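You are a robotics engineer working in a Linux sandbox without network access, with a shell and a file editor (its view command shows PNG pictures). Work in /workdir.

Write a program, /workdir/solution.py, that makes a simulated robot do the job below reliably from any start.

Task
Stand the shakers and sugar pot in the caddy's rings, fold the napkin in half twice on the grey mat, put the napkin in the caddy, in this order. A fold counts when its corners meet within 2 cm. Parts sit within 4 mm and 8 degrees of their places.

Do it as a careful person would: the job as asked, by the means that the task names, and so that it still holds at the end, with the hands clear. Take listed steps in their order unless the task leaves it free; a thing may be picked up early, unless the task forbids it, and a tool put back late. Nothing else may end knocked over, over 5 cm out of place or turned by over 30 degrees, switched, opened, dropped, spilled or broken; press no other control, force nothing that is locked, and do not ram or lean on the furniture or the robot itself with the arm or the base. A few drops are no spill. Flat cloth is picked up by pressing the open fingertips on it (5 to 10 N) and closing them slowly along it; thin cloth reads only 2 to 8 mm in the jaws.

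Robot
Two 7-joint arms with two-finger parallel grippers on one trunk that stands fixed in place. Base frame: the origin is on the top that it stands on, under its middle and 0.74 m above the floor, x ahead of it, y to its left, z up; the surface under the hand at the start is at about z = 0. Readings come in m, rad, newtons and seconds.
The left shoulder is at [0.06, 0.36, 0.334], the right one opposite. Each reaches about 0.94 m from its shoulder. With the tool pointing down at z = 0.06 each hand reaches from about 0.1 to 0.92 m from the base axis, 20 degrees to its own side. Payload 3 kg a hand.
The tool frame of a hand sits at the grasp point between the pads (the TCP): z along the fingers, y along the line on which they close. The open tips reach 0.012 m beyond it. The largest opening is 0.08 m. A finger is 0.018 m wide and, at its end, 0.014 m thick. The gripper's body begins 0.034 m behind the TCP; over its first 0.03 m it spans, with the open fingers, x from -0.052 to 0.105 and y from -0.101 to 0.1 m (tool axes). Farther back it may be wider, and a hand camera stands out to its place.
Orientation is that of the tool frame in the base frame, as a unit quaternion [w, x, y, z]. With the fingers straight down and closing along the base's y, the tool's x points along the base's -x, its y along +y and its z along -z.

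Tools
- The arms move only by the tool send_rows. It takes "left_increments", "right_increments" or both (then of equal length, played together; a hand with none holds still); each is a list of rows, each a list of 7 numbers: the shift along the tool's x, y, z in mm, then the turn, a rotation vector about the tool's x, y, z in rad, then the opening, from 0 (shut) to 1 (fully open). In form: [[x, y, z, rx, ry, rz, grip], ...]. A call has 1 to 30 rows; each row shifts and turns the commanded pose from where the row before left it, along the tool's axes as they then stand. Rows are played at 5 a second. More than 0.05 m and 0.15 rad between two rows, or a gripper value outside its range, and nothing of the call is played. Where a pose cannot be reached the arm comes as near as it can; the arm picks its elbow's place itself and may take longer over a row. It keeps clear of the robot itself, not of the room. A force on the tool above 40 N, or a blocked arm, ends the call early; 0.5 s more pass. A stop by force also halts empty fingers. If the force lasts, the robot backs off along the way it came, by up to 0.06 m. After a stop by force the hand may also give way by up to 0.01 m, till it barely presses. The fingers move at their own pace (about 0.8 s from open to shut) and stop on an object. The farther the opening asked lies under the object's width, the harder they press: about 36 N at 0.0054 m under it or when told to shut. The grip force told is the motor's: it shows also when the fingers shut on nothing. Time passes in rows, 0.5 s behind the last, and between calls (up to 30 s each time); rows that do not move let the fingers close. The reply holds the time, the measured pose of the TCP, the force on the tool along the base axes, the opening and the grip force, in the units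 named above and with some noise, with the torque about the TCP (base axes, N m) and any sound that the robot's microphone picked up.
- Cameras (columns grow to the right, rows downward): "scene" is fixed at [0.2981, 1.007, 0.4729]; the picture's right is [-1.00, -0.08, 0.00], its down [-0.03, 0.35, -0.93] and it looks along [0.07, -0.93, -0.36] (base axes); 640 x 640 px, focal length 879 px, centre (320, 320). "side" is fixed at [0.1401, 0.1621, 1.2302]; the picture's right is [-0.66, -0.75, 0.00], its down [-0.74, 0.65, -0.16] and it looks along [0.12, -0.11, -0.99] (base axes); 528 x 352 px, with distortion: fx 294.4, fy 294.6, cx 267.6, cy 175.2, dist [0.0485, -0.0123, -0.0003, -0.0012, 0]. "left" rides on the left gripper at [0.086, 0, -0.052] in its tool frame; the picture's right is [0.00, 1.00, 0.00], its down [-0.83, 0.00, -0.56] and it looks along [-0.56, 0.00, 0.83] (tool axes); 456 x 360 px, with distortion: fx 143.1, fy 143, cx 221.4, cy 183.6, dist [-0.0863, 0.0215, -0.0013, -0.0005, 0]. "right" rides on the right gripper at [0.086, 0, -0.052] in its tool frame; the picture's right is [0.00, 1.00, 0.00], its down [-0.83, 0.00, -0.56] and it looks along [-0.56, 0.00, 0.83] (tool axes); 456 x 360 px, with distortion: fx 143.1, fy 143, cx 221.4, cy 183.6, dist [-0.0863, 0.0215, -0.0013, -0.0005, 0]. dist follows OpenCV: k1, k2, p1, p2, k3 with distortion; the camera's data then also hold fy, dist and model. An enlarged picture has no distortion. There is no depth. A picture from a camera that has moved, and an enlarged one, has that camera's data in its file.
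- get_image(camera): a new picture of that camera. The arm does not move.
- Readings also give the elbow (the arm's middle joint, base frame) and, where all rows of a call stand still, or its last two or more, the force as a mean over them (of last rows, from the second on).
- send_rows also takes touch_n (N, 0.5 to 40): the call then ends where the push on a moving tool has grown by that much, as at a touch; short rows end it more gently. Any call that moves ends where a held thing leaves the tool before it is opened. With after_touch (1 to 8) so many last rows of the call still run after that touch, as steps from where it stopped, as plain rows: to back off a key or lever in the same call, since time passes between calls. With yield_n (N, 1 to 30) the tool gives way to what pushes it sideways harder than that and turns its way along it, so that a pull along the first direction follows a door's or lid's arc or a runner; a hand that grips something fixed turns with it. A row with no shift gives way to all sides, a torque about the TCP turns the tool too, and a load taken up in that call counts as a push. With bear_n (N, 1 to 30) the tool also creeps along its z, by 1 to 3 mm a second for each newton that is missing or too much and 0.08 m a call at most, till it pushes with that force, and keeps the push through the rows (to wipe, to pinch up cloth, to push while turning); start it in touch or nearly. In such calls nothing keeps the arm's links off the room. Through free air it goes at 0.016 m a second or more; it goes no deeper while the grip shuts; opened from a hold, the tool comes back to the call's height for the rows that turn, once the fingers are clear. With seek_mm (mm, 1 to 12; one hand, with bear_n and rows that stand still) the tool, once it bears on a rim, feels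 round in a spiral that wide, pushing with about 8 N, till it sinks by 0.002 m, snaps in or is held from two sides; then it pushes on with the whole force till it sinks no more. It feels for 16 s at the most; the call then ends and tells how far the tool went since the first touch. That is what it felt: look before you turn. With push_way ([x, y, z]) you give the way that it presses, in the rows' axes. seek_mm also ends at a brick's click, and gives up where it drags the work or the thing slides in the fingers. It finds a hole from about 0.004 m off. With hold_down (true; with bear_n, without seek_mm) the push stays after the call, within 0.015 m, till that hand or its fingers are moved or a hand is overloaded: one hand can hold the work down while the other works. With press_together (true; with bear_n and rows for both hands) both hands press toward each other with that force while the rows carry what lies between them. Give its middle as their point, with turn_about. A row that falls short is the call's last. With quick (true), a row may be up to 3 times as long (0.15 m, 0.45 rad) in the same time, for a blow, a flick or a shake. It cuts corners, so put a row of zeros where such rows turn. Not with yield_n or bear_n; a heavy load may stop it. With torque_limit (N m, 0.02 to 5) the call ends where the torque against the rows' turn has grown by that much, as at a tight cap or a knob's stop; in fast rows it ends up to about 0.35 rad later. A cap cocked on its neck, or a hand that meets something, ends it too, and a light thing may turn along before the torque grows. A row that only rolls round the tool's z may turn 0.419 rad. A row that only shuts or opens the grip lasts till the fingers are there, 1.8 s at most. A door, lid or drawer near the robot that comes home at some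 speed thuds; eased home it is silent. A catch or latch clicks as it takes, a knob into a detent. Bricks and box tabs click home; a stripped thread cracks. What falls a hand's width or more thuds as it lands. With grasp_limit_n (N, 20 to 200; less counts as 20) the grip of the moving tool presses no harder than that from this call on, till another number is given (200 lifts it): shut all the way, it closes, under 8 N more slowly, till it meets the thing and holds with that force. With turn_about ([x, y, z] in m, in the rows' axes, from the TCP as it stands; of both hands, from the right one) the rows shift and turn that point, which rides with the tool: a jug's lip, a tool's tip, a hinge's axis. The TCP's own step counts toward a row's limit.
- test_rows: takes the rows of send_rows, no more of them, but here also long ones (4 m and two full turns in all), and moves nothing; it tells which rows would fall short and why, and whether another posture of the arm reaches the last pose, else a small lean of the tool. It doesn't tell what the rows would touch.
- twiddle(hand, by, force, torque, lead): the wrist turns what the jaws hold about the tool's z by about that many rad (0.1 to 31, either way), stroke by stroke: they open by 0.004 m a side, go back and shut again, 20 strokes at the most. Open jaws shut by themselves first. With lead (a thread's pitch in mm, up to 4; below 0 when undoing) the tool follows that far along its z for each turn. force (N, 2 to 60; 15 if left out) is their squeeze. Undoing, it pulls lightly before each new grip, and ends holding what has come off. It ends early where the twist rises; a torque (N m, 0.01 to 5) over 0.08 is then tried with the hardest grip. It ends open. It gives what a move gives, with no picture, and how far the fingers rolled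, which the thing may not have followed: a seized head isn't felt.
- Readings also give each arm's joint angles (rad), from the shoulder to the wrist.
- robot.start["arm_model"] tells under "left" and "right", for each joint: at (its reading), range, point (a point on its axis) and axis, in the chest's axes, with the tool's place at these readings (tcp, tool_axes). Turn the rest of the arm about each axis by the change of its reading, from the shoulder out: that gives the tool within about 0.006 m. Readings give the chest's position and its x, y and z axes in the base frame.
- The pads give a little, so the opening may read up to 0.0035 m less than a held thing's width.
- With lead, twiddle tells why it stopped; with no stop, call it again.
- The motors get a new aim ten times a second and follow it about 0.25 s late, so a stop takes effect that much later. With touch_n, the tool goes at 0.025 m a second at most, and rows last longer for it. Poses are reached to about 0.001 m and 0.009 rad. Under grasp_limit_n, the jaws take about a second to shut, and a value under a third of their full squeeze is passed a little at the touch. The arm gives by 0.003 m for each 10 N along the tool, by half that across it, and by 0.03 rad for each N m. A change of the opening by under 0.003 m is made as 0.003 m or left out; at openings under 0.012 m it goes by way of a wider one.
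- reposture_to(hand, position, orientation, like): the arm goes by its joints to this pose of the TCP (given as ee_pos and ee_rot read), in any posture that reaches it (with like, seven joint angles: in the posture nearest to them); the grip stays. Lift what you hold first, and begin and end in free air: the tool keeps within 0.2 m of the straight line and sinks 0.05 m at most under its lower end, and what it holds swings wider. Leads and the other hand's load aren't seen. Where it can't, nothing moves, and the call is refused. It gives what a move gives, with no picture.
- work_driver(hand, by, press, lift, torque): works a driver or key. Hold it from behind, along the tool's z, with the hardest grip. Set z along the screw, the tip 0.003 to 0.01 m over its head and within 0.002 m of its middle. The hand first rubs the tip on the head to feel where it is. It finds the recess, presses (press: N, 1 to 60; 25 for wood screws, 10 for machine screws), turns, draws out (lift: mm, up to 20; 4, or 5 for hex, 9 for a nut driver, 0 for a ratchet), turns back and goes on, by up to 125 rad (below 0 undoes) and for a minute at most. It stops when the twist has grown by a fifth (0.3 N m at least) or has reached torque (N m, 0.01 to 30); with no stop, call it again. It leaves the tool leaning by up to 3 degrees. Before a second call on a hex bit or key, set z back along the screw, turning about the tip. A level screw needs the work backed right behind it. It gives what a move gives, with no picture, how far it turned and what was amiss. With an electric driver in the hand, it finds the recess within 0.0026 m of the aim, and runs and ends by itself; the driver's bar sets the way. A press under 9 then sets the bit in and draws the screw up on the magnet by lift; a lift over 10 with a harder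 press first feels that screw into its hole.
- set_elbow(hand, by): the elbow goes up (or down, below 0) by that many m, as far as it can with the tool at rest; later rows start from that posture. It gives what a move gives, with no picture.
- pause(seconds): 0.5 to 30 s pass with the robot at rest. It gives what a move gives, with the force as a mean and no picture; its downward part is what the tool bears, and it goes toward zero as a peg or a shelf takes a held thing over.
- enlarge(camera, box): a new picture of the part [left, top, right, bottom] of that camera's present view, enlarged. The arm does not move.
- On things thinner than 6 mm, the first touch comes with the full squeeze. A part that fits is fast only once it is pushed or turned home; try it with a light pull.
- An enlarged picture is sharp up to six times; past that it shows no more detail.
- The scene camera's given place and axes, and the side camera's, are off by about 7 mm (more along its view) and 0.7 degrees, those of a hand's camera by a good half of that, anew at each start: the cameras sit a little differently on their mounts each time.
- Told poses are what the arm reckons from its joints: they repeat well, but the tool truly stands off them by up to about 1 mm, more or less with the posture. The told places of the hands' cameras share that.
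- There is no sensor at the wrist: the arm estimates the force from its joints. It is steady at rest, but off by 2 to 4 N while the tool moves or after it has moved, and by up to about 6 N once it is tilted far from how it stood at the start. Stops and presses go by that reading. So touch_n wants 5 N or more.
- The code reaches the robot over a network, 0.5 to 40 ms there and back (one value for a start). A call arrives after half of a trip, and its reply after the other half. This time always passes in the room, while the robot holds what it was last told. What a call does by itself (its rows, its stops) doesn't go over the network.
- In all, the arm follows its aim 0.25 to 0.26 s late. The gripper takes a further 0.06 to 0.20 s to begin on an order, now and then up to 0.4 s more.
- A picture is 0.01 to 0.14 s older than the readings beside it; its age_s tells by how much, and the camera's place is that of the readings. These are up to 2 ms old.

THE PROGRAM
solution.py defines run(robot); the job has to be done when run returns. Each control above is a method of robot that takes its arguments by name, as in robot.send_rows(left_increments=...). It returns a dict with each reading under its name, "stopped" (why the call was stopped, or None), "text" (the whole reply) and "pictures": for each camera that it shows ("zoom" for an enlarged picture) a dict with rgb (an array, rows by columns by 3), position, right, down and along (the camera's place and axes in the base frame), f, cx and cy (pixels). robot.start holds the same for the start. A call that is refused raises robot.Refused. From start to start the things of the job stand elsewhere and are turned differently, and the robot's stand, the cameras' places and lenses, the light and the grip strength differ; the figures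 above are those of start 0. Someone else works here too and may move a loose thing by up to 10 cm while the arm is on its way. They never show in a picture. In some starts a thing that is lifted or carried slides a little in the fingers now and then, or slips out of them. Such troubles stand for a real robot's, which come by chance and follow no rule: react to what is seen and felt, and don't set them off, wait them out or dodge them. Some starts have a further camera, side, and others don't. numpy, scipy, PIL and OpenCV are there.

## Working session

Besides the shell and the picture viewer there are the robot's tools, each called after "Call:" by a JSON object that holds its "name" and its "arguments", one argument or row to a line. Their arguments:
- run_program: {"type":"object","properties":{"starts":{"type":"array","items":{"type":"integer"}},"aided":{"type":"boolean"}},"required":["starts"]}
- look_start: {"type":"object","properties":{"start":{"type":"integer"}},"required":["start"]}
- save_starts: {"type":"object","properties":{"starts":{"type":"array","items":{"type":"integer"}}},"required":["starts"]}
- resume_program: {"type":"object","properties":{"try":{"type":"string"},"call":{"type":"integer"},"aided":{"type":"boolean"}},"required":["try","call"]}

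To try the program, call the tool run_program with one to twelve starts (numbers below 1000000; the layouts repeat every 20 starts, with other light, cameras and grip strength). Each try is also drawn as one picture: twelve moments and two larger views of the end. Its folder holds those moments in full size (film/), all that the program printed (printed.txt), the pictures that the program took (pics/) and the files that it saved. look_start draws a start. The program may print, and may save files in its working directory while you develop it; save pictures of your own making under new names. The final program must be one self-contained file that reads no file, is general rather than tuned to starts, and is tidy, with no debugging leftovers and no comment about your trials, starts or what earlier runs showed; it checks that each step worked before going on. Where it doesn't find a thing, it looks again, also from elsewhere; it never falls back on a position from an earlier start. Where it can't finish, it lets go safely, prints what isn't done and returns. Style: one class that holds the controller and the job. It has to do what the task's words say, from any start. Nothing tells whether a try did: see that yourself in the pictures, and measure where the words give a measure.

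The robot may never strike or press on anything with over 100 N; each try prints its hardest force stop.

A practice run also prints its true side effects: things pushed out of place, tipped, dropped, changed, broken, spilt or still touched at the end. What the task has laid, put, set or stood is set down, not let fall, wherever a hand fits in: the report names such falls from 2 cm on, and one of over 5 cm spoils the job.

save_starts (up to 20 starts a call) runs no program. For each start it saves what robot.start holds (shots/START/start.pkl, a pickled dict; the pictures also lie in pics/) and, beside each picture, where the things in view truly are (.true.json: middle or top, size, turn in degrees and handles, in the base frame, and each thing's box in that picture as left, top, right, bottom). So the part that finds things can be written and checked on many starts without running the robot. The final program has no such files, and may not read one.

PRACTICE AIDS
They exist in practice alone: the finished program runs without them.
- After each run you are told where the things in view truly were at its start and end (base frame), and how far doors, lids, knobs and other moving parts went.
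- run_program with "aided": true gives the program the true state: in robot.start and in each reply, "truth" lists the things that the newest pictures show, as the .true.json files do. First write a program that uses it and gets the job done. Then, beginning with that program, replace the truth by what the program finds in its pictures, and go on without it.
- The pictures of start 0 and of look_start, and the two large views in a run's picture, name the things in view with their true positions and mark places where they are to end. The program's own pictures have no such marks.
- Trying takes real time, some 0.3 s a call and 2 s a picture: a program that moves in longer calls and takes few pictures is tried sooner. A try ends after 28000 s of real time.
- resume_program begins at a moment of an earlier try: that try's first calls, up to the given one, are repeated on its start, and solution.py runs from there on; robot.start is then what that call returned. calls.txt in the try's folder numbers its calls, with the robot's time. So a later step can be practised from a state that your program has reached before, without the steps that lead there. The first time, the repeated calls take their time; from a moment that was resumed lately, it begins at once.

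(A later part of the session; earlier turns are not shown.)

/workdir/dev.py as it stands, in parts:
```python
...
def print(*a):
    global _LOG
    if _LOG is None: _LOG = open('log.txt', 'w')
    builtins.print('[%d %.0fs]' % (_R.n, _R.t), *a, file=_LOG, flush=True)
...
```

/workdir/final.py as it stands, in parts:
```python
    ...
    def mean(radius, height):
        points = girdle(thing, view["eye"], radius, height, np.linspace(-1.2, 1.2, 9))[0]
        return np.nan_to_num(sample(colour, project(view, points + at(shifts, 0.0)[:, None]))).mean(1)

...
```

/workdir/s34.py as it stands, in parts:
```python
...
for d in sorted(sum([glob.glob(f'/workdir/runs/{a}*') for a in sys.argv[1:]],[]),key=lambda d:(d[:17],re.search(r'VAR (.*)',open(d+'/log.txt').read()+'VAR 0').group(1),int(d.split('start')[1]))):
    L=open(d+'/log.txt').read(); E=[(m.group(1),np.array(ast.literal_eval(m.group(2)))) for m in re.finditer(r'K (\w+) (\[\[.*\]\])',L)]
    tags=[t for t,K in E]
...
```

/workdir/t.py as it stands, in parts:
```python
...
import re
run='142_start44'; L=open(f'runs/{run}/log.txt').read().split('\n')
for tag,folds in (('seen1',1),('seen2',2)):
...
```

Call:
{"name": "run_program", "arguments": {
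  "starts": [200,201,202,203,204,205,206,207,208,209,210,211]
}}

```text
start 200: the program ran to its end; ended at 345 s after 166 calls; force stops 0; side effects: none; picture: runs/145_start200/film.png
truly, at the start (base frame, m): shaker middle [0.137, 0.21, 0.037], turned 102.0 degrees; shaker middle [0.464, 0.287, 0.037], turned 108.0 degrees; sugar pot middle [0.249, 0.316, 0.037], turned 91.0 degrees; napkin middle [0.276, 0.108, 0.014], its own corners [[0.219, 0.187, 0.001], [0.19, 0.031, 0.001], [0.351, 0.022, 0.001], [0.353, 0.205, 0.001]], 30% lying open; grey mat top [0.4, -0.285, 0.0], turned 90.0 degrees; caddy top [0.575, 0.125, 0.005], turned 90.0 degrees; caddy middle [0.544, 0.125, 0.013], turned 90.0 degrees
truly, at the end (base frame, m): shaker middle [0.428, 0.204, 0.042], turned 72.0 degrees; shaker middle [0.426, 0.047, 0.042], turned 63.0 degrees; sugar pot middle [0.427, 0.124, 0.042], turned 1.0 degrees; napkin middle [0.57, 0.125, 0.011], its own corners [[0.49, 0.037, 0.006], [0.502, 0.04, 0.006], [0.497, 0.041, 0.012], [0.494, 0.036, 0.012]], 24% lying open; grey mat top [0.4, -0.285, 0.0], turned 90.0 degrees; caddy top [0.575, 0.125, 0.005], turned 90.0 degrees; pink t-shirt middle [0.287, -0.716, 0.033], its own corners (two of the hem, then the upper outer ends) [[0.271, -0.763, 0.001], [0.274, -0.698, 0.001], [0.27, -0.63, 0.001], [0.326, -0.78, 0.001]], the middle of its top edge [0.284, -0.672, 0.04], 18% lying open; folded purple t-shirt middle [0.541, -0.694, 0.052], turned -90.0 degrees; folded purple t-shirt middle [0.547, -0.7, 0.031], turned -89.0 degrees; folded purple t-shirt middle [0.55, -0.695, 0.01], turned -91.0 degrees

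start 201: the program ran to its end; ended at 348 s after 163 calls; force stops 0; side effects: none; picture: runs/145_start201/film.png
truly, at the start (base frame, m): shaker middle [0.232, 0.28, 0.037], turned 112.0 degrees; shaker middle [0.421, 0.312, 0.037], turned 122.0 degrees; sugar pot middle [0.34, 0.346, 0.037], turned 117.0 degrees; napkin middle [0.276, 0.108, 0.014], its own corners [[0.219, 0.187, 0.001], [0.19, 0.031, 0.001], [0.351, 0.022, 0.001], [0.353, 0.205, 0.001]], 30% lying open; grey mat top [0.4, -0.285, 0.0], turned 90.0 degrees; caddy top [0.575, 0.125, 0.005], turned 90.0 degrees; caddy middle [0.544, 0.125, 0.013], turned 90.0 degrees
truly, at the end (base frame, m): shaker middle [0.428, 0.202, 0.042], turned 157.0 degrees; shaker middle [0.427, 0.048, 0.042], turned 78.0 degrees; sugar pot middle [0.428, 0.125, 0.042], turned 102.0 degrees; napkin middle [0.571, 0.126, 0.012], its own corners [[0.491, 0.041, 0.006], [0.504, 0.043, 0.006], [0.501, 0.041, 0.022], [0.492, 0.037, 0.006]], 23% lying open; grey mat top [0.4, -0.285, 0.0], turned 90.0 degrees; caddy top [0.575, 0.125, 0.005], turned 90.0 degrees; pink t-shirt middle [0.287, -0.716, 0.033], its own corners (two of the hem, then the upper outer ends) [[0.271, -0.763, 0.001], [0.274, -0.698, 0.001], [0.27, -0.63, 0.001], [0.326, -0.78, 0.001]], the middle of its top edge [0.284, -0.672, 0.04], 18% lying open; folded purple t-shirt middle [0.541, -0.694, 0.052], turned -90.0 degrees; folded purple t-shirt middle [0.547, -0.7, 0.031], turned -89.0 degrees; folded purple t-shirt middle [0.55, -0.695, 0.01], turned -91.0 degrees

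start 202: the program ran to its end; ended at 437 s after 209 calls; force stops 0; side effects: none; picture: runs/145_start202/film.png
truly, at the start (base frame, m): shaker middle [0.093, 0.122, 0.037], turned 121.0 degrees; shaker middle [0.362, 0.236, 0.037], turned 91.0 degrees; sugar pot middle [0.284, 0.255, 0.037], turned 125.0 degrees; napkin middle [0.276, 0.108, 0.014], its own corners [[0.219, 0.187, 0.001], [0.19, 0.031, 0.001], [0.351, 0.022, 0.001], [0.353, 0.205, 0.001]], 30% lying open; grey mat top [0.4, -0.285, 0.0], turned 90.0 degrees; caddy top [0.575, 0.125, 0.005], turned 90.0 degrees; caddy middle [0.544, 0.125, 0.013], turned 90.0 degrees
truly, at the end (base frame, m): shaker middle [0.428, 0.203, 0.042], turned -46.0 degrees; shaker middle [0.428, 0.047, 0.042], turned 85.0 degrees; sugar pot middle [0.428, 0.126, 0.042], turned 65.0 degrees; napkin middle [0.58, 0.126, 0.01], its own corners [[0.514, 0.034, 0.007], [0.525, 0.029, 0.006], [0.517, 0.036, 0.018], [0.51, 0.04, 0.007]], 25% lying open; grey mat top [0.4, -0.285, 0.0], turned 90.0 degrees; caddy top [0.575, 0.125, 0.005], turned 90.0 degrees; pink t-shirt middle [0.287, -0.716, 0.033], its own corners (two of the hem, then the upper outer ends) [[0.271, -0.763, 0.001], [0.274, -0.698, 0.001], [0.27, -0.63, 0.001], [0.326, -0.78, 0.001]], the middle of its top edge [0.284, -0.672, 0.04], 18% lying open; folded purple t-shirt middle [0.541, -0.694, 0.052], turned -90.0 degrees; folded purple t-shirt middle [0.547, -0.7, 0.031], turned -89.0 degrees; folded purple t-shirt middle [0.55, -0.695, 0.01], turned -91.0 degrees
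Trouble: stopped in row 6 (left hand): the held thing left the tool; the commanded pose is now the measured one
Trouble: stopped in row 5 (right hand): the held thing left the tool; the commanded pose is now the measured one

start 203: the program ran to its end; ended at 339 s after 159 calls; force stops 1, the hardest at 40 N; side effects: none; picture: runs/145_start203/film.png
truly, at the start (base frame, m): shaker middle [0.132, 0.166, 0.037], turned 78.0 degrees; shaker middle [0.346, 0.255, 0.037], turned 122.0 degrees; sugar pot middle [0.369, 0.358, 0.037], turned 122.0 degrees; napkin middle [0.276, 0.108, 0.014], its own corners [[0.219, 0.187, 0.001], [0.19, 0.031, 0.001], [0.351, 0.022, 0.001], [0.353, 0.205, 0.001]], 30% lying open; grey mat top [0.4, -0.285, 0.0], turned 90.0 degrees; caddy top [0.575, 0.125, 0.005], turned 90.0 degrees; caddy middle [0.544, 0.125, 0.013], turned 90.0 degrees
truly, at the end (base frame, m): shaker middle [0.427, 0.203, 0.042], turned 48.0 degrees; shaker middle [0.427, 0.048, 0.042], turned 93.0 degrees; sugar pot middle [0.427, 0.124, 0.042], turned 122.0 degrees; napkin middle [0.582, 0.115, 0.01], its own corners [[0.524, 0.014, 0.006], [0.534, 0.017, 0.006], [0.52, 0.024, 0.021], [0.52, 0.017, 0.006]], 25% lying open; grey mat top [0.4, -0.285, 0.0], turned 90.0 degrees; caddy top [0.575, 0.125, 0.005], turned 90.0 degrees; pink t-shirt middle [0.287, -0.716, 0.033], its own corners (two of the hem, then the upper outer ends) [[0.271, -0.763, 0.001], [0.274, -0.698, 0.001], [0.27, -0.63, 0.001], [0.326, -0.78, 0.001]], the middle of its top edge [0.284, -0.672, 0.04], 18% lying open; folded purple t-shirt middle [0.541, -0.694, 0.052], turned -90.0 degrees; folded purple t-shirt middle [0.547, -0.7, 0.031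], turned -89.0 degrees; folded purple t-shirt middle [0.55, -0.695, 0.01], turned -91.0 degrees
Trouble: stopped in row 3 (left hand): the force on the tool passed its limit at 40 N (the readings are from after the stop); the commanded pose is now the measured one

start 204: the program ran to its end; ended at 342 s after 159 calls; force stops 0; side effects: none; picture: runs/145_start204/film.png
truly, at the start (base frame, m): shaker middle [0.144, 0.21, 0.037], turned 123.0 degrees; shaker middle [0.272, 0.238, 0.037], turned 83.0 degrees; sugar pot middle [0.324, 0.335, 0.037], turned 128.0 degrees; napkin middle [0.276, 0.108, 0.014], its own corners [[0.219, 0.187, 0.001], [0.19, 0.031, 0.001], [0.351, 0.022, 0.001], [0.353, 0.205, 0.001]], 30% lying open; grey mat top [0.4, -0.285, 0.0], turned 90.0 degrees; caddy top [0.575, 0.125, 0.005], turned 90.0 degrees; caddy middle [0.544, 0.125, 0.013], turned 90.0 degrees
truly, at the end (base frame, m): shaker middle [0.428, 0.202, 0.042], turned 93.0 degrees; shaker middle [0.428, 0.048, 0.042], turned 67.0 degrees; sugar pot middle [0.427, 0.124, 0.042], turned 138.0 degrees; napkin middle [0.57, 0.119, 0.011], its own corners [[0.493, 0.032, 0.006], [0.506, 0.028, 0.006], [0.489, 0.045, 0.015], [0.483, 0.042, 0.006]], 24% lying open; grey mat top [0.4, -0.285, 0.0], turned 90.0 degrees; caddy top [0.575, 0.125, 0.005], turned 90.0 degrees; pink t-shirt middle [0.287, -0.716, 0.033], its own corners (two of the hem, then the upper outer ends) [[0.271, -0.763, 0.001], [0.274, -0.698, 0.001], [0.27, -0.63, 0.001], [0.326, -0.78, 0.001]], the middle of its top edge [0.284, -0.672, 0.04], 18% lying open; folded purple t-shirt middle [0.541, -0.694, 0.052], turned -90.0 degrees; folded purple t-shirt middle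 [0.547, -0.7, 0.031], turned -89.0 degrees; folded purple t-shirt middle [0.55, -0.696, 0.01], turned -91.0 degrees

start 205: the program ran to its end; ended at 342 s after 159 calls; force stops 0; side effects: none; picture: runs/145_start205/film.png
truly, at the start (base frame, m): shaker middle [0.239, 0.242, 0.037], turned 112.0 degrees; shaker middle [0.349, 0.246, 0.037], turned 105.0 degrees; sugar pot middle [0.331, 0.344, 0.037], turned 70.0 degrees; napkin middle [0.276, 0.108, 0.014], its own corners [[0.219, 0.187, 0.001], [0.19, 0.031, 0.001], [0.351, 0.022, 0.001], [0.353, 0.205, 0.001]], 30% lying open; grey mat top [0.4, -0.285, 0.0], turned 90.0 degrees; caddy top [0.575, 0.125, 0.005], turned 90.0 degrees; caddy middle [0.544, 0.125, 0.013], turned 90.0 degrees
truly, at the end (base frame, m): shaker middle [0.427, 0.202, 0.042], turned 67.0 degrees; shaker middle [0.427, 0.048, 0.042], turned 90.0 degrees; sugar pot middle [0.428, 0.124, 0.042], turned 41.0 degrees; napkin middle [0.577, 0.12, 0.01], its own corners [[0.516, 0.033, 0.007], [0.522, 0.027, 0.006], [0.509, 0.032, 0.018], [0.492, 0.037, 0.015]], 26% lying open; grey mat top [0.4, -0.285, 0.0], turned 90.0 degrees; caddy top [0.575, 0.125, 0.005], turned 90.0 degrees; pink t-shirt middle [0.287, -0.716, 0.033], its own corners (two of the hem, then the upper outer ends) [[0.271, -0.763, 0.001], [0.274, -0.698, 0.001], [0.27, -0.63, 0.001], [0.326, -0.78, 0.001]], the middle of its top edge [0.284, -0.672, 0.04], 18% lying open; folded purple t-shirt middle [0.541, -0.694, 0.052], turned -90.0 degrees; folded purple t-shirt middle [0.547, -0.7, 0.031], turned -89.0 degrees; folded purple t-shirt middle [0.55, -0.695, 0.01], turned -91.0 degrees

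start 206: the program ran to its end; ended at 353 s after 162 calls; force stops 0; side effects: none; picture: runs/145_start206/film.png
truly, at the start (base frame, m): shaker middle [0.125, 0.162, 0.037], turned 93.0 degrees; shaker middle [0.314, 0.233, 0.037], turned 103.0 degrees; sugar pot middle [0.402, 0.348, 0.037], turned 111.0 degrees; napkin middle [0.276, 0.108, 0.014], its own corners [[0.219, 0.187, 0.001], [0.19, 0.031, 0.001], [0.351, 0.022, 0.001], [0.353, 0.205, 0.001]], 30% lying open; grey mat top [0.4, -0.285, 0.0], turned 90.0 degrees; caddy top [0.575, 0.125, 0.005], turned 90.0 degrees; caddy middle [0.544, 0.125, 0.013], turned 90.0 degrees
truly, at the end (base frame, m): shaker middle [0.428, 0.202, 0.042], turned 63.0 degrees; shaker middle [0.428, 0.047, 0.042], turned 89.0 degrees; sugar pot middle [0.427, 0.125, 0.042], turned 96.0 degrees; napkin middle [0.567, 0.128, 0.011], its own corners [[0.478, 0.05, 0.006], [0.493, 0.06, 0.006], [0.492, 0.045, 0.017], [0.477, 0.046, 0.007]], 24% lying open; grey mat top [0.4, -0.285, 0.0], turned 90.0 degrees; caddy top [0.575, 0.125, 0.005], turned 90.0 degrees; pink t-shirt middle [0.287, -0.716, 0.033], its own corners (two of the hem, then the upper outer ends) [[0.271, -0.763, 0.001], [0.274, -0.698, 0.001], [0.27, -0.63, 0.001], [0.326, -0.78, 0.001]], the middle of its top edge [0.284, -0.672, 0.04], 18% lying open; folded purple t-shirt middle [0.541, -0.694, 0.052], turned -90.0 degrees; folded purple t-shirt middle [0.547, -0.7, 0.031], turned -89.0 degrees; folded purple t-shirt middle [0.55, -0.695, 0.01], turned -91.0 degrees

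start 207: the program ran to its end; ended at 337 s after 154 calls; force stops 0; side effects: none; picture: runs/145_start207/film.png
truly, at the start (base frame, m): shaker middle [0.125, 0.198, 0.037], turned 65.0 degrees; shaker middle [0.417, 0.291, 0.037], turned 123.0 degrees; sugar pot middle [0.284, 0.267, 0.037], turned 100.0 degrees; napkin middle [0.276, 0.108, 0.014], its own corners [[0.219, 0.187, 0.001], [0.19, 0.031, 0.001], [0.351, 0.022, 0.001], [0.353, 0.205, 0.001]], 30% lying open; grey mat top [0.4, -0.285, 0.0], turned 90.0 degrees; caddy top [0.575, 0.125, 0.005], turned 90.0 degrees; caddy middle [0.544, 0.125, 0.013], turned 90.0 degrees
truly, at the end (base frame, m): shaker middle [0.427, 0.203, 0.042], turned 20.0 degrees; shaker middle [0.427, 0.047, 0.042], turned 108.0 degrees; sugar pot middle [0.427, 0.125, 0.042], turned 25.0 degrees; napkin middle [0.575, 0.121, 0.011], its own corners [[0.505, 0.024, 0.007], [0.524, 0.022, 0.006], [0.501, 0.041, 0.017], [0.496, 0.035, 0.006]], 26% lying open; grey mat top [0.4, -0.285, 0.0], turned 90.0 degrees; caddy top [0.575, 0.125, 0.005], turned 90.0 degrees; pink t-shirt middle [0.287, -0.716, 0.033], its own corners (two of the hem, then the upper outer ends) [[0.271, -0.763, 0.001], [0.274, -0.698, 0.001], [0.27, -0.63, 0.001], [0.326, -0.78, 0.001]], the middle of its top edge [0.284, -0.672, 0.04], 18% lying open; folded purple t-shirt middle [0.541, -0.694, 0.052], turned -90.0 degrees; folded purple t-shirt middle [0.547, -0.7, 0.031], turned -89.0 degrees; folded purple t-shirt middle [0.55, -0.695, 0.01], turned -91.0 degrees

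start 208: the program ran to its end; ended at 332 s after 153 calls; force stops 0; side effects: none; picture: runs/145_start208/film.png
truly, at the start (base frame, m): shaker middle [0.129, 0.158, 0.037], turned 82.0 degrees; shaker middle [0.293, 0.255, 0.037], turned 126.0 degrees; sugar pot middle [0.411, 0.356, 0.037], turned 107.0 degrees; napkin middle [0.276, 0.108, 0.014], its own corners [[0.219, 0.187, 0.001], [0.19, 0.031, 0.001], [0.351, 0.022, 0.001], [0.353, 0.205, 0.001]], 30% lying open; grey mat top [0.4, -0.285, 0.0], turned 90.0 degrees; caddy top [0.575, 0.125, 0.005], turned 90.0 degrees; caddy middle [0.544, 0.125, 0.013], turned 90.0 degrees
truly, at the end (base frame, m): shaker middle [0.428, 0.203, 0.042], turned 52.0 degrees; shaker middle [0.428, 0.047, 0.042], turned 156.0 degrees; sugar pot middle [0.427, 0.126, 0.042], turned 63.0 degrees; napkin middle [0.573, 0.128, 0.011], its own corners [[0.5, 0.037, 0.006], [0.512, 0.039, 0.006], [0.509, 0.04, 0.019], [0.497, 0.039, 0.006]], 25% lying open; grey mat top [0.4, -0.285, 0.0], turned 90.0 degrees; caddy top [0.575, 0.125, 0.005], turned 90.0 degrees; pink t-shirt middle [0.287, -0.716, 0.033], its own corners (two of the hem, then the upper outer ends) [[0.271, -0.763, 0.001], [0.274, -0.698, 0.001], [0.27, -0.63, 0.001], [0.326, -0.78, 0.001]], the middle of its top edge [0.284, -0.672, 0.04], 18% lying open; folded purple t-shirt middle [0.541, -0.694, 0.052], turned -90.0 degrees; folded purple t-shirt middle [0.547, -0.7, 0.031], turned -89.0 degrees; folded purple t-shirt middle [0.55, -0.695, 0.01], turned -91.0 degrees

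start 209: the program ran to its end; ended at 343 s after 160 calls; force stops 0; side effects: none; picture: runs/145_start209/film.png
truly, at the start (base frame, m): shaker middle [0.17, 0.244, 0.037], turned 77.0 degrees; shaker middle [0.234, 0.257, 0.037], turned 87.0 degrees; sugar pot middle [0.266, 0.326, 0.037], turned 115.0 degrees; napkin middle [0.276, 0.108, 0.014], its own corners [[0.219, 0.187, 0.001], [0.19, 0.031, 0.001], [0.351, 0.022, 0.001], [0.353, 0.205, 0.001]], 30% lying open; grey mat top [0.4, -0.285, 0.0], turned 90.0 degrees; caddy top [0.575, 0.125, 0.005], turned 90.0 degrees; caddy middle [0.544, 0.125, 0.013], turned 90.0 degrees
truly, at the end (base frame, m): shaker middle [0.428, 0.204, 0.042], turned 47.0 degrees; shaker middle [0.428, 0.048, 0.042], turned 132.0 degrees; sugar pot middle [0.427, 0.126, 0.042], turned 160.0 degrees; napkin middle [0.572, 0.122, 0.01], its own corners [[0.493, 0.032, 0.006], [0.507, 0.031, 0.006], [0.496, 0.045, 0.022], [0.488, 0.041, 0.006]], 26% lying open; grey mat top [0.4, -0.285, 0.0], turned 90.0 degrees; caddy top [0.575, 0.125, 0.005], turned 90.0 degrees; pink t-shirt middle [0.287, -0.716, 0.033], its own corners (two of the hem, then the upper outer ends) [[0.271, -0.763, 0.001], [0.274, -0.698, 0.001], [0.27, -0.63, 0.001], [0.326, -0.78, 0.001]], the middle of its top edge [0.284, -0.672, 0.04], 18% lying open; folded purple t-shirt middle [0.541, -0.694, 0.052], turned -90.0 degrees; folded purple t-shirt middle [0.547, -0.7, 0.031], turned -89.0 degrees; folded purple t-shirt middle [0.55, -0.696, 0.01], turned -91.0 degrees

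start 210: the program ran to its end; ended at 380 s after 176 calls; force stops 0; side effects: none; picture: runs/145_start210/film.png
truly, at the start (base frame, m): shaker middle [0.123, 0.161, 0.037], turned 78.0 degrees; shaker middle [0.362, 0.247, 0.037], turned 99.0 degrees; sugar pot middle [0.377, 0.341, 0.037], turned 104.0 degrees; napkin middle [0.276, 0.108, 0.014], its own corners [[0.219, 0.187, 0.001], [0.19, 0.031, 0.001], [0.351, 0.022, 0.001], [0.353, 0.205, 0.001]], 30% lying open; grey mat top [0.4, -0.285, 0.0], turned 90.0 degrees; caddy top [0.575, 0.125, 0.005], turned 90.0 degrees; caddy middle [0.544, 0.125, 0.013], turned 90.0 degrees
truly, at the end (base frame, m): shaker middle [0.427, 0.202, 0.042], turned 49.0 degrees; shaker middle [0.427, 0.048, 0.042], turned 112.0 degrees; sugar pot middle [0.428, 0.125, 0.042], turned 111.0 degrees; napkin middle [0.571, 0.122, 0.012], its own corners [[0.497, 0.029, 0.012], [0.505, 0.044, 0.006], [0.504, 0.038, 0.023], [0.499, 0.045, 0.007]], 24% lying open; grey mat top [0.4, -0.285, 0.0], turned 90.0 degrees; caddy top [0.575, 0.125, 0.005], turned 90.0 degrees; pink t-shirt middle [0.287, -0.716, 0.033], its own corners (two of the hem, then the upper outer ends) [[0.271, -0.763, 0.001], [0.274, -0.698, 0.001], [0.27, -0.63, 0.001], [0.326, -0.78, 0.001]], the middle of its top edge [0.284, -0.672, 0.04], 18% lying open; folded purple t-shirt middle [0.541, -0.694, 0.052], turned -90.0 degrees; folded purple t-shirt middle [0.547, -0.7, 0.031], turned -89.0 degrees; folded purple t-shirt middle [0.55, -0.695, 0.01], turned -91.0 degrees
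Trouble: stopped in row 7 (right hand): the held thing left the tool; the commanded pose is now the measured one

start 211: the program ran to its end; ended at 344 s after 161 calls; force stops 0; side effects: none; picture: runs/145_start211/film.png
truly, at the start (base frame, m): shaker middle [0.244, 0.311, 0.037], turned 69.0 degrees; shaker middle [0.311, 0.247, 0.037], turned 105.0 degrees; sugar pot middle [0.321, 0.332, 0.037], turned 118.0 degrees; napkin middle [0.276, 0.108, 0.014], its own corners [[0.219, 0.187, 0.001], [0.19, 0.031, 0.001], [0.351, 0.022, 0.001], [0.353, 0.205, 0.001]], 30% lying open; grey mat top [0.4, -0.285, 0.0], turned 90.0 degrees; caddy top [0.575, 0.125, 0.005], turned 90.0 degrees; caddy middle [0.544, 0.125, 0.013], turned 90.0 degrees
truly, at the end (base frame, m): shaker middle [0.428, 0.204, 0.042], turned 100.0 degrees; shaker middle [0.427, 0.047, 0.042], turned 61.0 degrees; sugar pot middle [0.427, 0.126, 0.042], turned 133.0 degrees; napkin middle [0.575, 0.131, 0.01], its own corners [[0.502, 0.043, 0.007], [0.514, 0.04, 0.006], [0.51, 0.044, 0.019], [0.502, 0.043, 0.015]], 25% lying open; grey mat top [0.4, -0.285, 0.0], turned 90.0 degrees; caddy top [0.575, 0.125, 0.005], turned 90.0 degrees; pink t-shirt middle [0.287, -0.716, 0.033], its own corners (two of the hem, then the upper outer ends) [[0.271, -0.763, 0.001], [0.274, -0.698, 0.001], [0.27, -0.63, 0.001], [0.326, -0.78, 0.001]], the middle of its top edge [0.284, -0.672, 0.04], 18% lying open; folded purple t-shirt middle [0.541, -0.694, 0.052], turned -90.0 degrees; folded purple t-shirt middle [0.547, -0.7, 0.031], turned -89.0 degrees; folded purple t-shirt middle [0.55, -0.695, 0.01], turned -91.0 degrees
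```

```bash
cd /workdir && cp solution.py fallback_145.py; ls runs/145_start202 runs/145_start202/film; cat runs/145_start202/printed.txt; grep -n "Trouble\|left the tool" -B2 runs/145_start202/calls.txt | cut -c1-200 | head -20; grep -rl "own corners" runs/145_start202 | head
```

```text
runs/145_start202:
calls.txt
film
film.png
pics
printed.txt
solution.py

runs/145_start202/film:
00_0s.png
01_18s.png
02_56s.png
03_82s.png
04_100s.png
05_136s.png
06_168s.png
07_211s.png
08_256s.png
09_305s.png
10_381s.png
11_437s.png
Trouble: stopped in row 6 (left hand): the held thing left the tool; the commanded pose is now the measured one
Trouble: stopped in row 5 (right hand): the held thing left the tool; the commanded pose is now the measured one
```

```bash
cd /workdir && cat > sp.py <<'EOF'
# sp.py < lines "start x y z x y z ..." in mm (K0..K3)
import sys,numpy as np
n=ok=okp=0
for l in sys.stdin:
    v=l.split()
    if not v: continue
    K=np.array(v[1:],float).reshape(4,3); d=K[:,None]-K
    s3,s2=np.linalg.norm(d,axis=2).max(),np.linalg.norm(d[...,:2],axis=2).max()
    adj=max(np.linalg.norm(K[i]-K[(i+1)%4]) for i in range(4))
    print(v[0],'3D %.1f  xy %.1f  adjacent %.1f'%(s3,s2,adj),' B,C,D-A',*[(K[j]-K[1]).astype(int).tolist() for j in (0,3,2)]); n+=1; ok+=s3<=20; okp+=s2<=20
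print(ok,okp,'of',n)
EOF
python3 sp.py <<'EOF'
200 490 37 6 502 40 6 497 41 12 494 36 12
201 491 41 6 504 43 6 501 41 22 492 37 6
202 514 34 7 525 29 6 517 36 18 510 40 7
203 524 14 6 534 17 6 520 24 21 520 17 6
204 493 32 6 506 28 6 489 45 15 483 42 6
205 516 33 7 522 27 6 509 32 18 492 37 15
206 478 50 6 493 60 6 492 45 17 477 46 7
207 505 24 7 524 22 6 501 41 17 496 35 6
208 500 37 6 512 39 6 509 40 19 497 39 6
209 493 32 6 507 31 6 496 45 22 488 41 6
210 497 29 12 505 44 6 504 38 23 499 45 7
211 502 43 7 514 40 6 510 44 19 502 43 15
EOF
sed -n 1,400p runs/145_start202/calls.txt | cut -c1-90 | awk 'NR>18 && NR<112' | head -5; head -3 runs/145_start202/calls.txt
```

```text
200 3D 12.4  xy 12.4  adjacent 12.4  B,C,D-A [-12, -3, 0] [-8, -4, 6] [-5, 1, 6]
201 3D 18.9  xy 13.4  adjacent 18.8  B,C,D-A [-13, -2, 0] [-12, -6, 0] [-3, -2, 16]
202 3D 18.6  xy 18.6  adjacent 16.0  B,C,D-A [-11, 5, 1] [-15, 11, 1] [-8, 7, 12]
203 3D 21.7  xy 15.7  adjacent 21.7  B,C,D-A [-10, -3, 0] [-14, 0, 0] [-14, 7, 15]
204 3D 26.9  xy 26.9  adjacent 25.7  B,C,D-A [-13, 4, 0] [-23, 14, 0] [-17, 17, 9]
205 3D 32.9  xy 31.6  adjacent 25.6  B,C,D-A [-6, 6, 1] [-30, 10, 9] [-13, 5, 12]
206 3D 21.3  xy 21.3  adjacent 18.6  B,C,D-A [-15, -10, 0] [-16, -14, 1] [-1, -15, 11]
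207 3D 31.8  xy 30.9  adjacent 31.8  B,C,D-A [-19, 2, 1] [-28, 13, 0] [-23, 19, 11]
208 3D 17.7  xy 15.0  adjacent 17.7  B,C,D-A [-12, -2, 0] [-15, 0, 0] [-3, 1, 13]
209 3D 23.9  xy 21.5  adjacent 23.9  B,C,D-A [-14, 1, 0] [-19, 10, 0] [-11, 14, 16]
210 3D 18.2  xy 17.0  adjacent 18.2  B,C,D-A [-8, -15, 6] [-6, 1, 1] [-1, -6, 17]
211 3D 15.3  xy 12.4  adjacent 14.2  B,C,D-A [-12, 3, 1] [-12, 3, 9] [-4, 4, 13]
6 7 of 12
19 33.8 s enlarge
20 35.9 s send_rows
21 35.9 s enlarge
22 38.0 s send_rows
23 38.0 s enlarge
1 2.2 s send_rows
2 4.9 s send_rows
3 4.9 s enlarge
```

View /workdir/runs/145_start202/film.png

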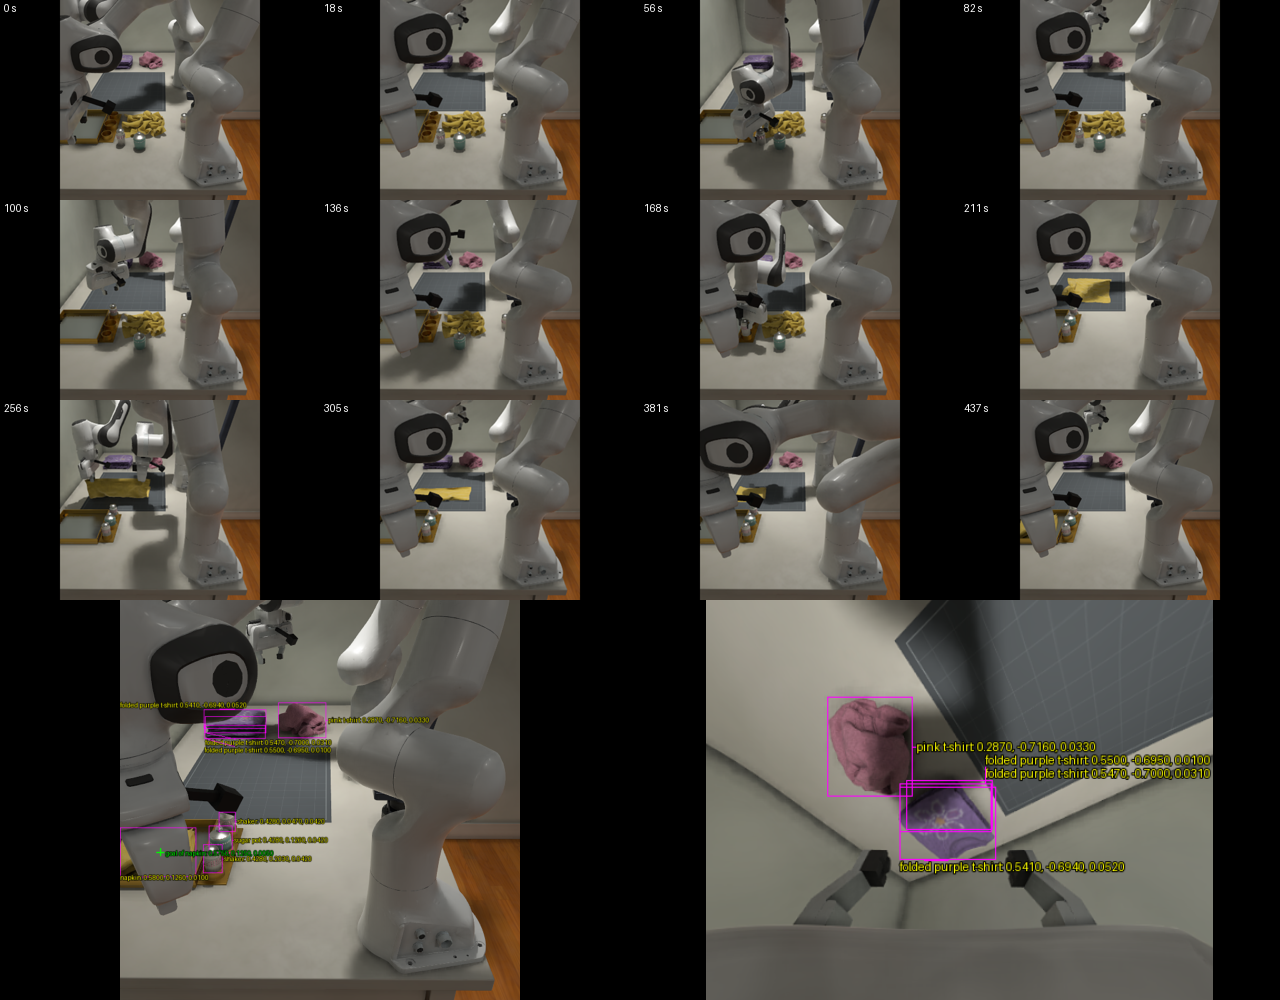

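```bash
cd /workdir && cat > s35.py <<'EOF'
# s35.py runs [-v N]: B,C,D - A vectors at each stage of the transfer (A's frame not rotated), with means
import sys,glob,re,ast,numpy as np
args=[a for a in sys.argv[1:] if a[0]!='-']; quiet='-q' in sys.argv
rows={}
for d in sorted(sum([glob.glob(f'/workdir/runs/{a}_*') for a in args],[]),key=lambda d:(d[:17],int(d.split('start')[1]))):
    try: L=open(d+'/log.txt').read().split('\n')
    except: continue
    E=[];tcp=None;V=''
    for l in L:
        m=re.search(r'K (\w+) (\[\[.*\]\])',l)
        if m: E.append((m.group(1),np.array(ast.literal_eval(m.group(2))),tcp))
        elif '] tcp ' in l: tcp=np.array(ast.literal_eval(l.split('tcp ')[1]))*1000
        elif '] VAR' in l: V=l.split('VAR')[1].strip()
    tags=[e[0] for e in E]
    if 'seen2' not in tags or 'seen1' not in tags: continue
    i=tags.index('seen2'); j=max(k for k in range(i) if tags[k]=='seen1'); h=max(k for k in range(j) if tags[k]=='held'); K,T=E[h][1:]
    B=np.argmin(np.linalg.norm(K-T[0],axis=1)); C=np.argmin(np.linalg.norm(K-T[1],axis=1)); A,D=sorted(set(range(4))-{B,C},key=lambda k:E[j][1][k,0])[:2]
    S=[(t,np.array([K[k]-K[A] for k in (B,C,D)])) for t,K,_ in E[i:]]
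    ends=[k for k,(t,_) in enumerate(S) if t=='seen2']
    if len(ends)<2: continue
    S=S[:ends[-1]+1]
    if np.abs(S[0][1]).max()>60: continue
    if not quiet: print(d[14:].replace('_start','_'),V,*['|%s '%t[:2]+' '.join('%3d,%3d'%tuple(r[:2]) for r in v) for t,v in S])
    rows.setdefault((d[14:17],V,tuple(t for t,_ in S)),[]).append([v for _,v in S])
for (r,V,tags),v in rows.items():
    v=np.array(v); print(r,'V',V,'n',len(v))
    for k,t in enumerate(tags):
        sp=[np.linalg.norm(np.vstack([x,[0,0,0]])[:,None]-np.vstack([x,[0,0,0]]),axis=2).max() for x in v[:,k]]
        print('   %-7s'%t,'  '.join('%s(%5.1f±%3.1f,%5.1f±%4.1f,%4.1f)'%(n,m[0],s[0],m[1],s[1],m[2]) for n,m,s in zip('BCD',v[:,k].mean(0),v[:,k].std(0))),' spread %.1f  ok %d'%(np.mean(sp),sum(np.array(sp)<=20.4)))
EOF
python3 s35.py 143 144
```

```text
143_40 0 |se -11,-10 -14, -8   2,-11 |he -11, -9 -15, -8   1,-11 |be -12, -7 -16, -6   0,-11 |ov -14, -5 -17, -3  -8, -6 |la -13, -5 -17, -4  -6, -3 |se -13, -5 -17, -4  -7, -3
143_41 1 |se -13, -4 -17, -3  -6, -4 |se -14, -4 -18, -3  -7, -3 |he -14, -4 -17, -3  -6, -3 |be -14, -2 -17,  1  -7,  0 |ov -16, -1 -23,  2 -21,  7 |la -13, -1 -18, 10  -8, 14 |se -13, -1 -19, 10 -10, 13
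143_42 0 |se  -9, -6  -9,-10  -1, -9 |he -10, -5  -9, -9   0, -9 |be -11, -3 -11, -8  -2, -9 |ov -13,  0 -11, -4  -9, -2 |la -13, -1 -10, -3  -6,  1 |se -13, -1 -11, -4  -6,  0
143_43 1 |se -13, -1 -19, -4 -11, -1 |se -13, -2 -18, -6 -11, -2 |he -13, -1 -17, -5 -11, -1 |be -13,  1 -18, -1 -10,  1 |ov -16,  3 -19,  1 -17,  7 |la -17, 11 -19,  8 -17, 14 |se -17, 11 -19,  9 -19, 15
143_44 0 |se  -9,-10  -7,-19  -5, -7 |he  -9,-10  -7,-19  -3, -9 |be -11, -8 -10,-17  -4, -8 |ov -13,  0  -9,-10 -10,  4 |la -11, -2  -9,-10  -7,  1 |se -11, -2  -9,-10  -8,  1
143_45 1 |se  -9, -7 -22,-10 -13, -7 |se  -9, -7 -22,-10 -13, -7 |he  -9, -7 -21,-11 -13, -9 |be -10, -6 -23, -8 -13, -8 |ov -13,  0 -28, -2 -18, -5 |la -13, -1 -27, -5 -15, -4 |se -13, -1 -27, -5 -16, -4
143_46 0 |se -10, -8 -10, -5   2, -6 |he -10, -8 -10, -4   2, -6 |be -11, -7 -10, -3   1, -6 |ov -14,  0 -14,  2  -9,  2 |la -12, -4 -13,  1  -6,  4 |se -13, -3 -15,  2 -10,  3
143_47 1 |se  -7,-10 -27,-14  -8,-23 |se  -7,-10 -25,-15  -7,-23 |he  -8, -9 -26,-14 -10,-21 |be  -9, -7 -28, -8 -14,-17 |ov -12, -4 -31, -6 -22, -9 |la -10, -6 -28,-10 -18,-12 |se -10, -6 -28,-10 -18,-12
143_48 0 |se -10, -4 -14, -6 -11, -3 |he -11, -4 -15, -6 -11, -4 |be -11, -4 -14, -7  -9, -5 |ov -13, -2 -15, -7 -10, -5 |la -12, -2 -15, -5  -8, -1 |se -12, -2 -15, -5  -8, -1
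143_49 1 |se  -6,-12 -19,-15  -9,-15 |se  -6,-11 -19,-15  -8,-15 |he  -6,-11 -19,-15  -9,-15 |be  -6,-11 -19,-14  -9,-14 |ov  -9, -3 -23, -4 -17, -5 |la  -9, -4 -22,-10 -11, -6 |se  -9, -5 -23,-12 -11, -7
143_50 0 |se -12, -2 -20,-13   5,-16 |he -12, -2 -19,-15   5,-19 |be -12,  2 -22, -8  -2,-20 |ov -15,  7 -23, -8  -8,-11 |la -15,  5 -21,-10  -3,-16 |se -15,  5 -21, -9  -3,-16
143_51 1 |se  -7, -9 -15, -7  -2, -7 |se  -7, -9 -14, -7  -1, -7 |he  -7, -9 -14, -7  -2,-10 |be  -8, -8 -14, -5  -2, -9 |ov -11,  0 -18,  7 -12,  5 |la -11,  0 -18,  8 -11,  8 |se -11,  0 -18,  9 -12,  9
144_40 0 |se  -8, -9   0,-10   9,-10 |he  -9, -8  -1,-10   9,-11 |be -10, -6  -2, -9   8,-11 |ov -12, -3  -6, -4   2, -3 |la -11, -3  -7, -3   3, -1 |se -11, -3  -7, -3   3, -1
144_41 1 |se  -7,-15   1, -4  -4,-14 |he  -7,-16   2, -5  -3,-15 |be  -9,-15   1, -4  -3,-14 |ov -16,  0  -8, 14 -17, 10 |la -19,  5 -12, 27 -21, 20 |se -19,  5 -13, 26 -22, 20
144_42 0 |se -12, -9   2, -9   3,-11 |he -12, -9   2, -9   3,-11 |be -13, -7   1,-10   2,-11 |ov -16,  0  -8,  0  -7,  4 |la -15, -3  -8,  2  -9,  4 |se -15, -3  -8,  1 -10,  5
144_43 1 |se  -6,-13   3,-22  11,-19 |he  -6,-13   3,-23  12,-20 |be  -9,-11  -3,-24   6,-23 |ov -13, -2  -5, -9  -1, -7 |la -12, -4  -5,-11   1, -5 |se -12, -4  -5,-11   0, -6
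144_44 0 |se  -6,-15 -14,-11  -2, -8 |he  -7,-16 -14,-12  -2, -8 |be  -9,-14 -16, -9  -2, -8 |ov  -9, -4 -15, -4  -6,  3 |la  -9,-15 -15,-11  -3, -3 |se  -9,-15 -14,-10  -6, -2
144_45 1 |se  -8, -7  -9,-15  -6,-13 |he  -8, -7  -9,-15  -5,-13 |be  -9, -7 -11,-14  -6,-13 |ov -11, -2  -9, -4  -9, -2 |la  -9, -5  -8,-12  -6, -6 |se  -9, -4  -8,-11  -7, -5
144_46 0 |se  -8,-14  -8,-11   7,-11 |he  -9,-14  -8,-11   6,-12 |be -10,-12  -9, -9   6,-13 |ov -12, -1 -14,  6  -6,  4 |la -11, -8 -15,  7  -5,  8 |se -11, -7 -16,  7  -7,  9
144_47 1 |se  -5,-10  -6,  5  -1,-12 |he  -6,-10  -6,  6  -1,-13 |be  -7, -9  -4,  7  -2,-13 |ov -12,  4 -11, 25 -14,  3 |la -13, 10 -14, 31 -15, 11 |se -13,  9 -14, 31 -15, 10
144_48 0 |se  -7, -8  -5,-10  12, -7 |he  -7, -8  -2,-10  13, -8 |be  -9, -7  -5,-10  11,-11 |ov  -9, -4   0, -4   8, -4 |la  -9, -5  -4, -6  12, -2 |se  -9, -5  -6, -6  12, -2
144_50 0 |se  -8, -5 -13,  0   6,  0 |he  -9, -6 -13, -1   6, -2 |be  -9, -4 -13,  2   3, -2 |ov  -9, -4 -14,  1  -1, -2 |la  -7, -5 -12,  1   1,  1 |se  -8, -4 -13,  2   0,  2
143 V 0 n 6
   seen2   B(-10.2±1.1, -6.7± 3.0, 0.0)  C(-12.3±4.3,-10.2± 4.7, 1.3)  D( -1.3±5.3, -8.7± 4.1,13.3)  spread 20.7  ok 3
   held    B(-10.5±1.0, -6.3± 2.9, 0.0)  C(-12.5±4.2,-10.2± 5.2, 1.5)  D( -1.0±5.1, -9.7± 4.7,13.3)  spread 20.8  ok 3
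   before  B(-11.3±0.5, -4.5± 3.4, 0.0)  C(-13.8±4.3, -8.2± 4.3, 1.5)  D( -2.7±3.2, -9.8± 4.9,13.5)  spread 20.8  ok 3
   over    B(-13.7±0.7,  0.0± 3.6, 2.3)  C(-14.8±4.5, -5.0± 3.9, 4.8)  D( -9.0±0.8, -3.0± 5.0,15.3)  spread 20.0  ok 4
   laid    B(-12.7±1.2, -1.5± 3.2, 0.0)  C(-14.2±4.1, -5.2± 3.9, 1.2)  D( -6.0±1.5, -2.3± 6.5,12.3)  spread 18.8  ok 5
   seen2   B(-12.8±1.2, -1.3± 3.1, 0.0)  C(-14.7±3.9, -5.0± 3.9, 1.2)  D( -7.0±2.2, -2.7± 6.2,12.2)  spread 18.6  ok 5
143 V 1 n 6
   seen2   B( -9.2±2.9, -7.2± 3.7, 0.0)  C(-19.8±3.8, -8.8± 4.6, 3.5)  D( -8.2±3.5, -9.5± 7.4,11.2)  spread 23.4  ok 3
   seen2   B( -9.3±3.1, -7.2± 3.2, 0.0)  C(-19.3±3.4, -9.3± 4.5, 3.3)  D( -7.8±3.8, -9.5± 7.3,11.2)  spread 23.2  ok 3
   held    B( -9.5±3.0, -6.8± 3.4, 0.0)  C(-19.0±3.8, -9.2± 4.5, 3.7)  D( -8.5±3.6, -9.8± 6.8,11.0)  spread 23.0  ok 3
   before  B(-10.0±2.8, -5.5± 3.9, 0.0)  C(-19.8±4.5, -5.8± 4.9, 3.7)  D( -9.2±4.0, -7.8± 6.6,11.0)  spread 22.7  ok 3
   over    B(-12.8±2.5, -0.8± 2.3, 0.2)  C(-23.7±4.6, -0.3± 4.3, 2.5)  D(-17.8±3.2,  0.0± 6.5,12.0)  spread 25.7  ok 2
   laid    B(-12.2±2.6, -0.2± 5.4, 0.2)  C(-22.0±4.1,  0.2± 8.7, 2.7)  D(-13.3±3.6,  2.3±10.2,11.0)  spread 25.5  ok 1
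   seen2   B(-12.2±2.6, -0.3± 5.5, 0.0)  C(-22.3±4.0,  0.2± 9.4, 2.3)  D(-14.3±3.5,  2.3±10.4,10.3)  spread 25.9  ok 1
144 V 0 n 6
   seen2   B( -8.2±1.9,-10.0± 3.5, 0.3)  C( -6.3±6.0, -8.5± 3.9, 3.5)  D(  5.8±4.5, -7.8± 3.8,14.7)  spread 22.0  ok 0
   held    B( -8.8±1.7,-10.2± 3.6, 0.2)  C( -6.0±6.1, -8.8± 3.6, 3.8)  D(  5.8±4.7, -8.7± 3.3,14.7)  spread 22.4  ok 1
   before  B(-10.0±1.4, -8.3± 3.5, 0.0)  C( -7.3±6.0, -7.5± 4.3, 3.5)  D(  4.7±4.2, -9.3± 3.6,14.7)  spread 22.5  ok 0
   over    B(-11.2±2.5, -2.7± 1.6, 6.3)  C( -9.5±5.4, -0.8± 3.7, 8.8)  D( -1.7±5.4,  0.3± 3.4,16.8)  spread 20.5  ok 3
   laid    B(-10.3±2.5, -6.5± 4.2, 0.5)  C(-10.2±4.1, -1.7± 5.8, 3.2)  D( -0.2±6.7,  1.2± 3.8,13.7)  spread 20.2  ok 4
   seen2   B(-10.5±2.3, -6.2± 4.2, 0.5)  C(-10.7±3.8, -1.5± 5.6, 2.8)  D( -1.3±7.4,  1.8± 4.1,13.0)  spread 19.7  ok 5
144 V 1 n 4
   seen2   B( -6.5±1.1,-11.2± 3.0, 1.8)  C( -2.8±4.9, -9.0±10.3, 2.0)  D(  0.0±6.6,-14.5± 2.7,12.0)  spread 20.9  ok 2
   held    B( -6.8±0.8,-11.5± 3.4, 2.0)  C( -2.5±5.1, -9.2±10.9, 2.0)  D(  0.8±6.6,-15.2± 2.9,12.0)  spread 21.8  ok 1
   before  B( -8.5±0.9,-10.5± 3.0, 2.0)  C( -4.2±4.3, -8.8±11.5, 1.8)  D( -1.2±4.4,-15.8± 4.2,12.0)  spread 22.0  ok 1
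   over    B(-13.0±1.9,  0.0± 2.4, 3.2)  C( -8.2±2.2,  6.5±13.7, 7.2)  D(-10.2±6.1,  1.0± 6.3,14.2)  spread 24.0  ok 1
   laid    B(-13.2±3.6,  1.5± 6.3,-0.2)  C( -9.8±3.5,  8.8±20.3,-1.8)  D(-10.2±8.4,  5.0±11.0, 9.8)  spread 24.5  ok 2
   seen2   B(-13.2±3.6,  1.5± 5.7,-1.0)  C(-10.0±3.7,  8.8±19.8,-2.2)  D(-11.0±8.3,  4.8±10.8, 9.8)  spread 24.6  ok 2
```

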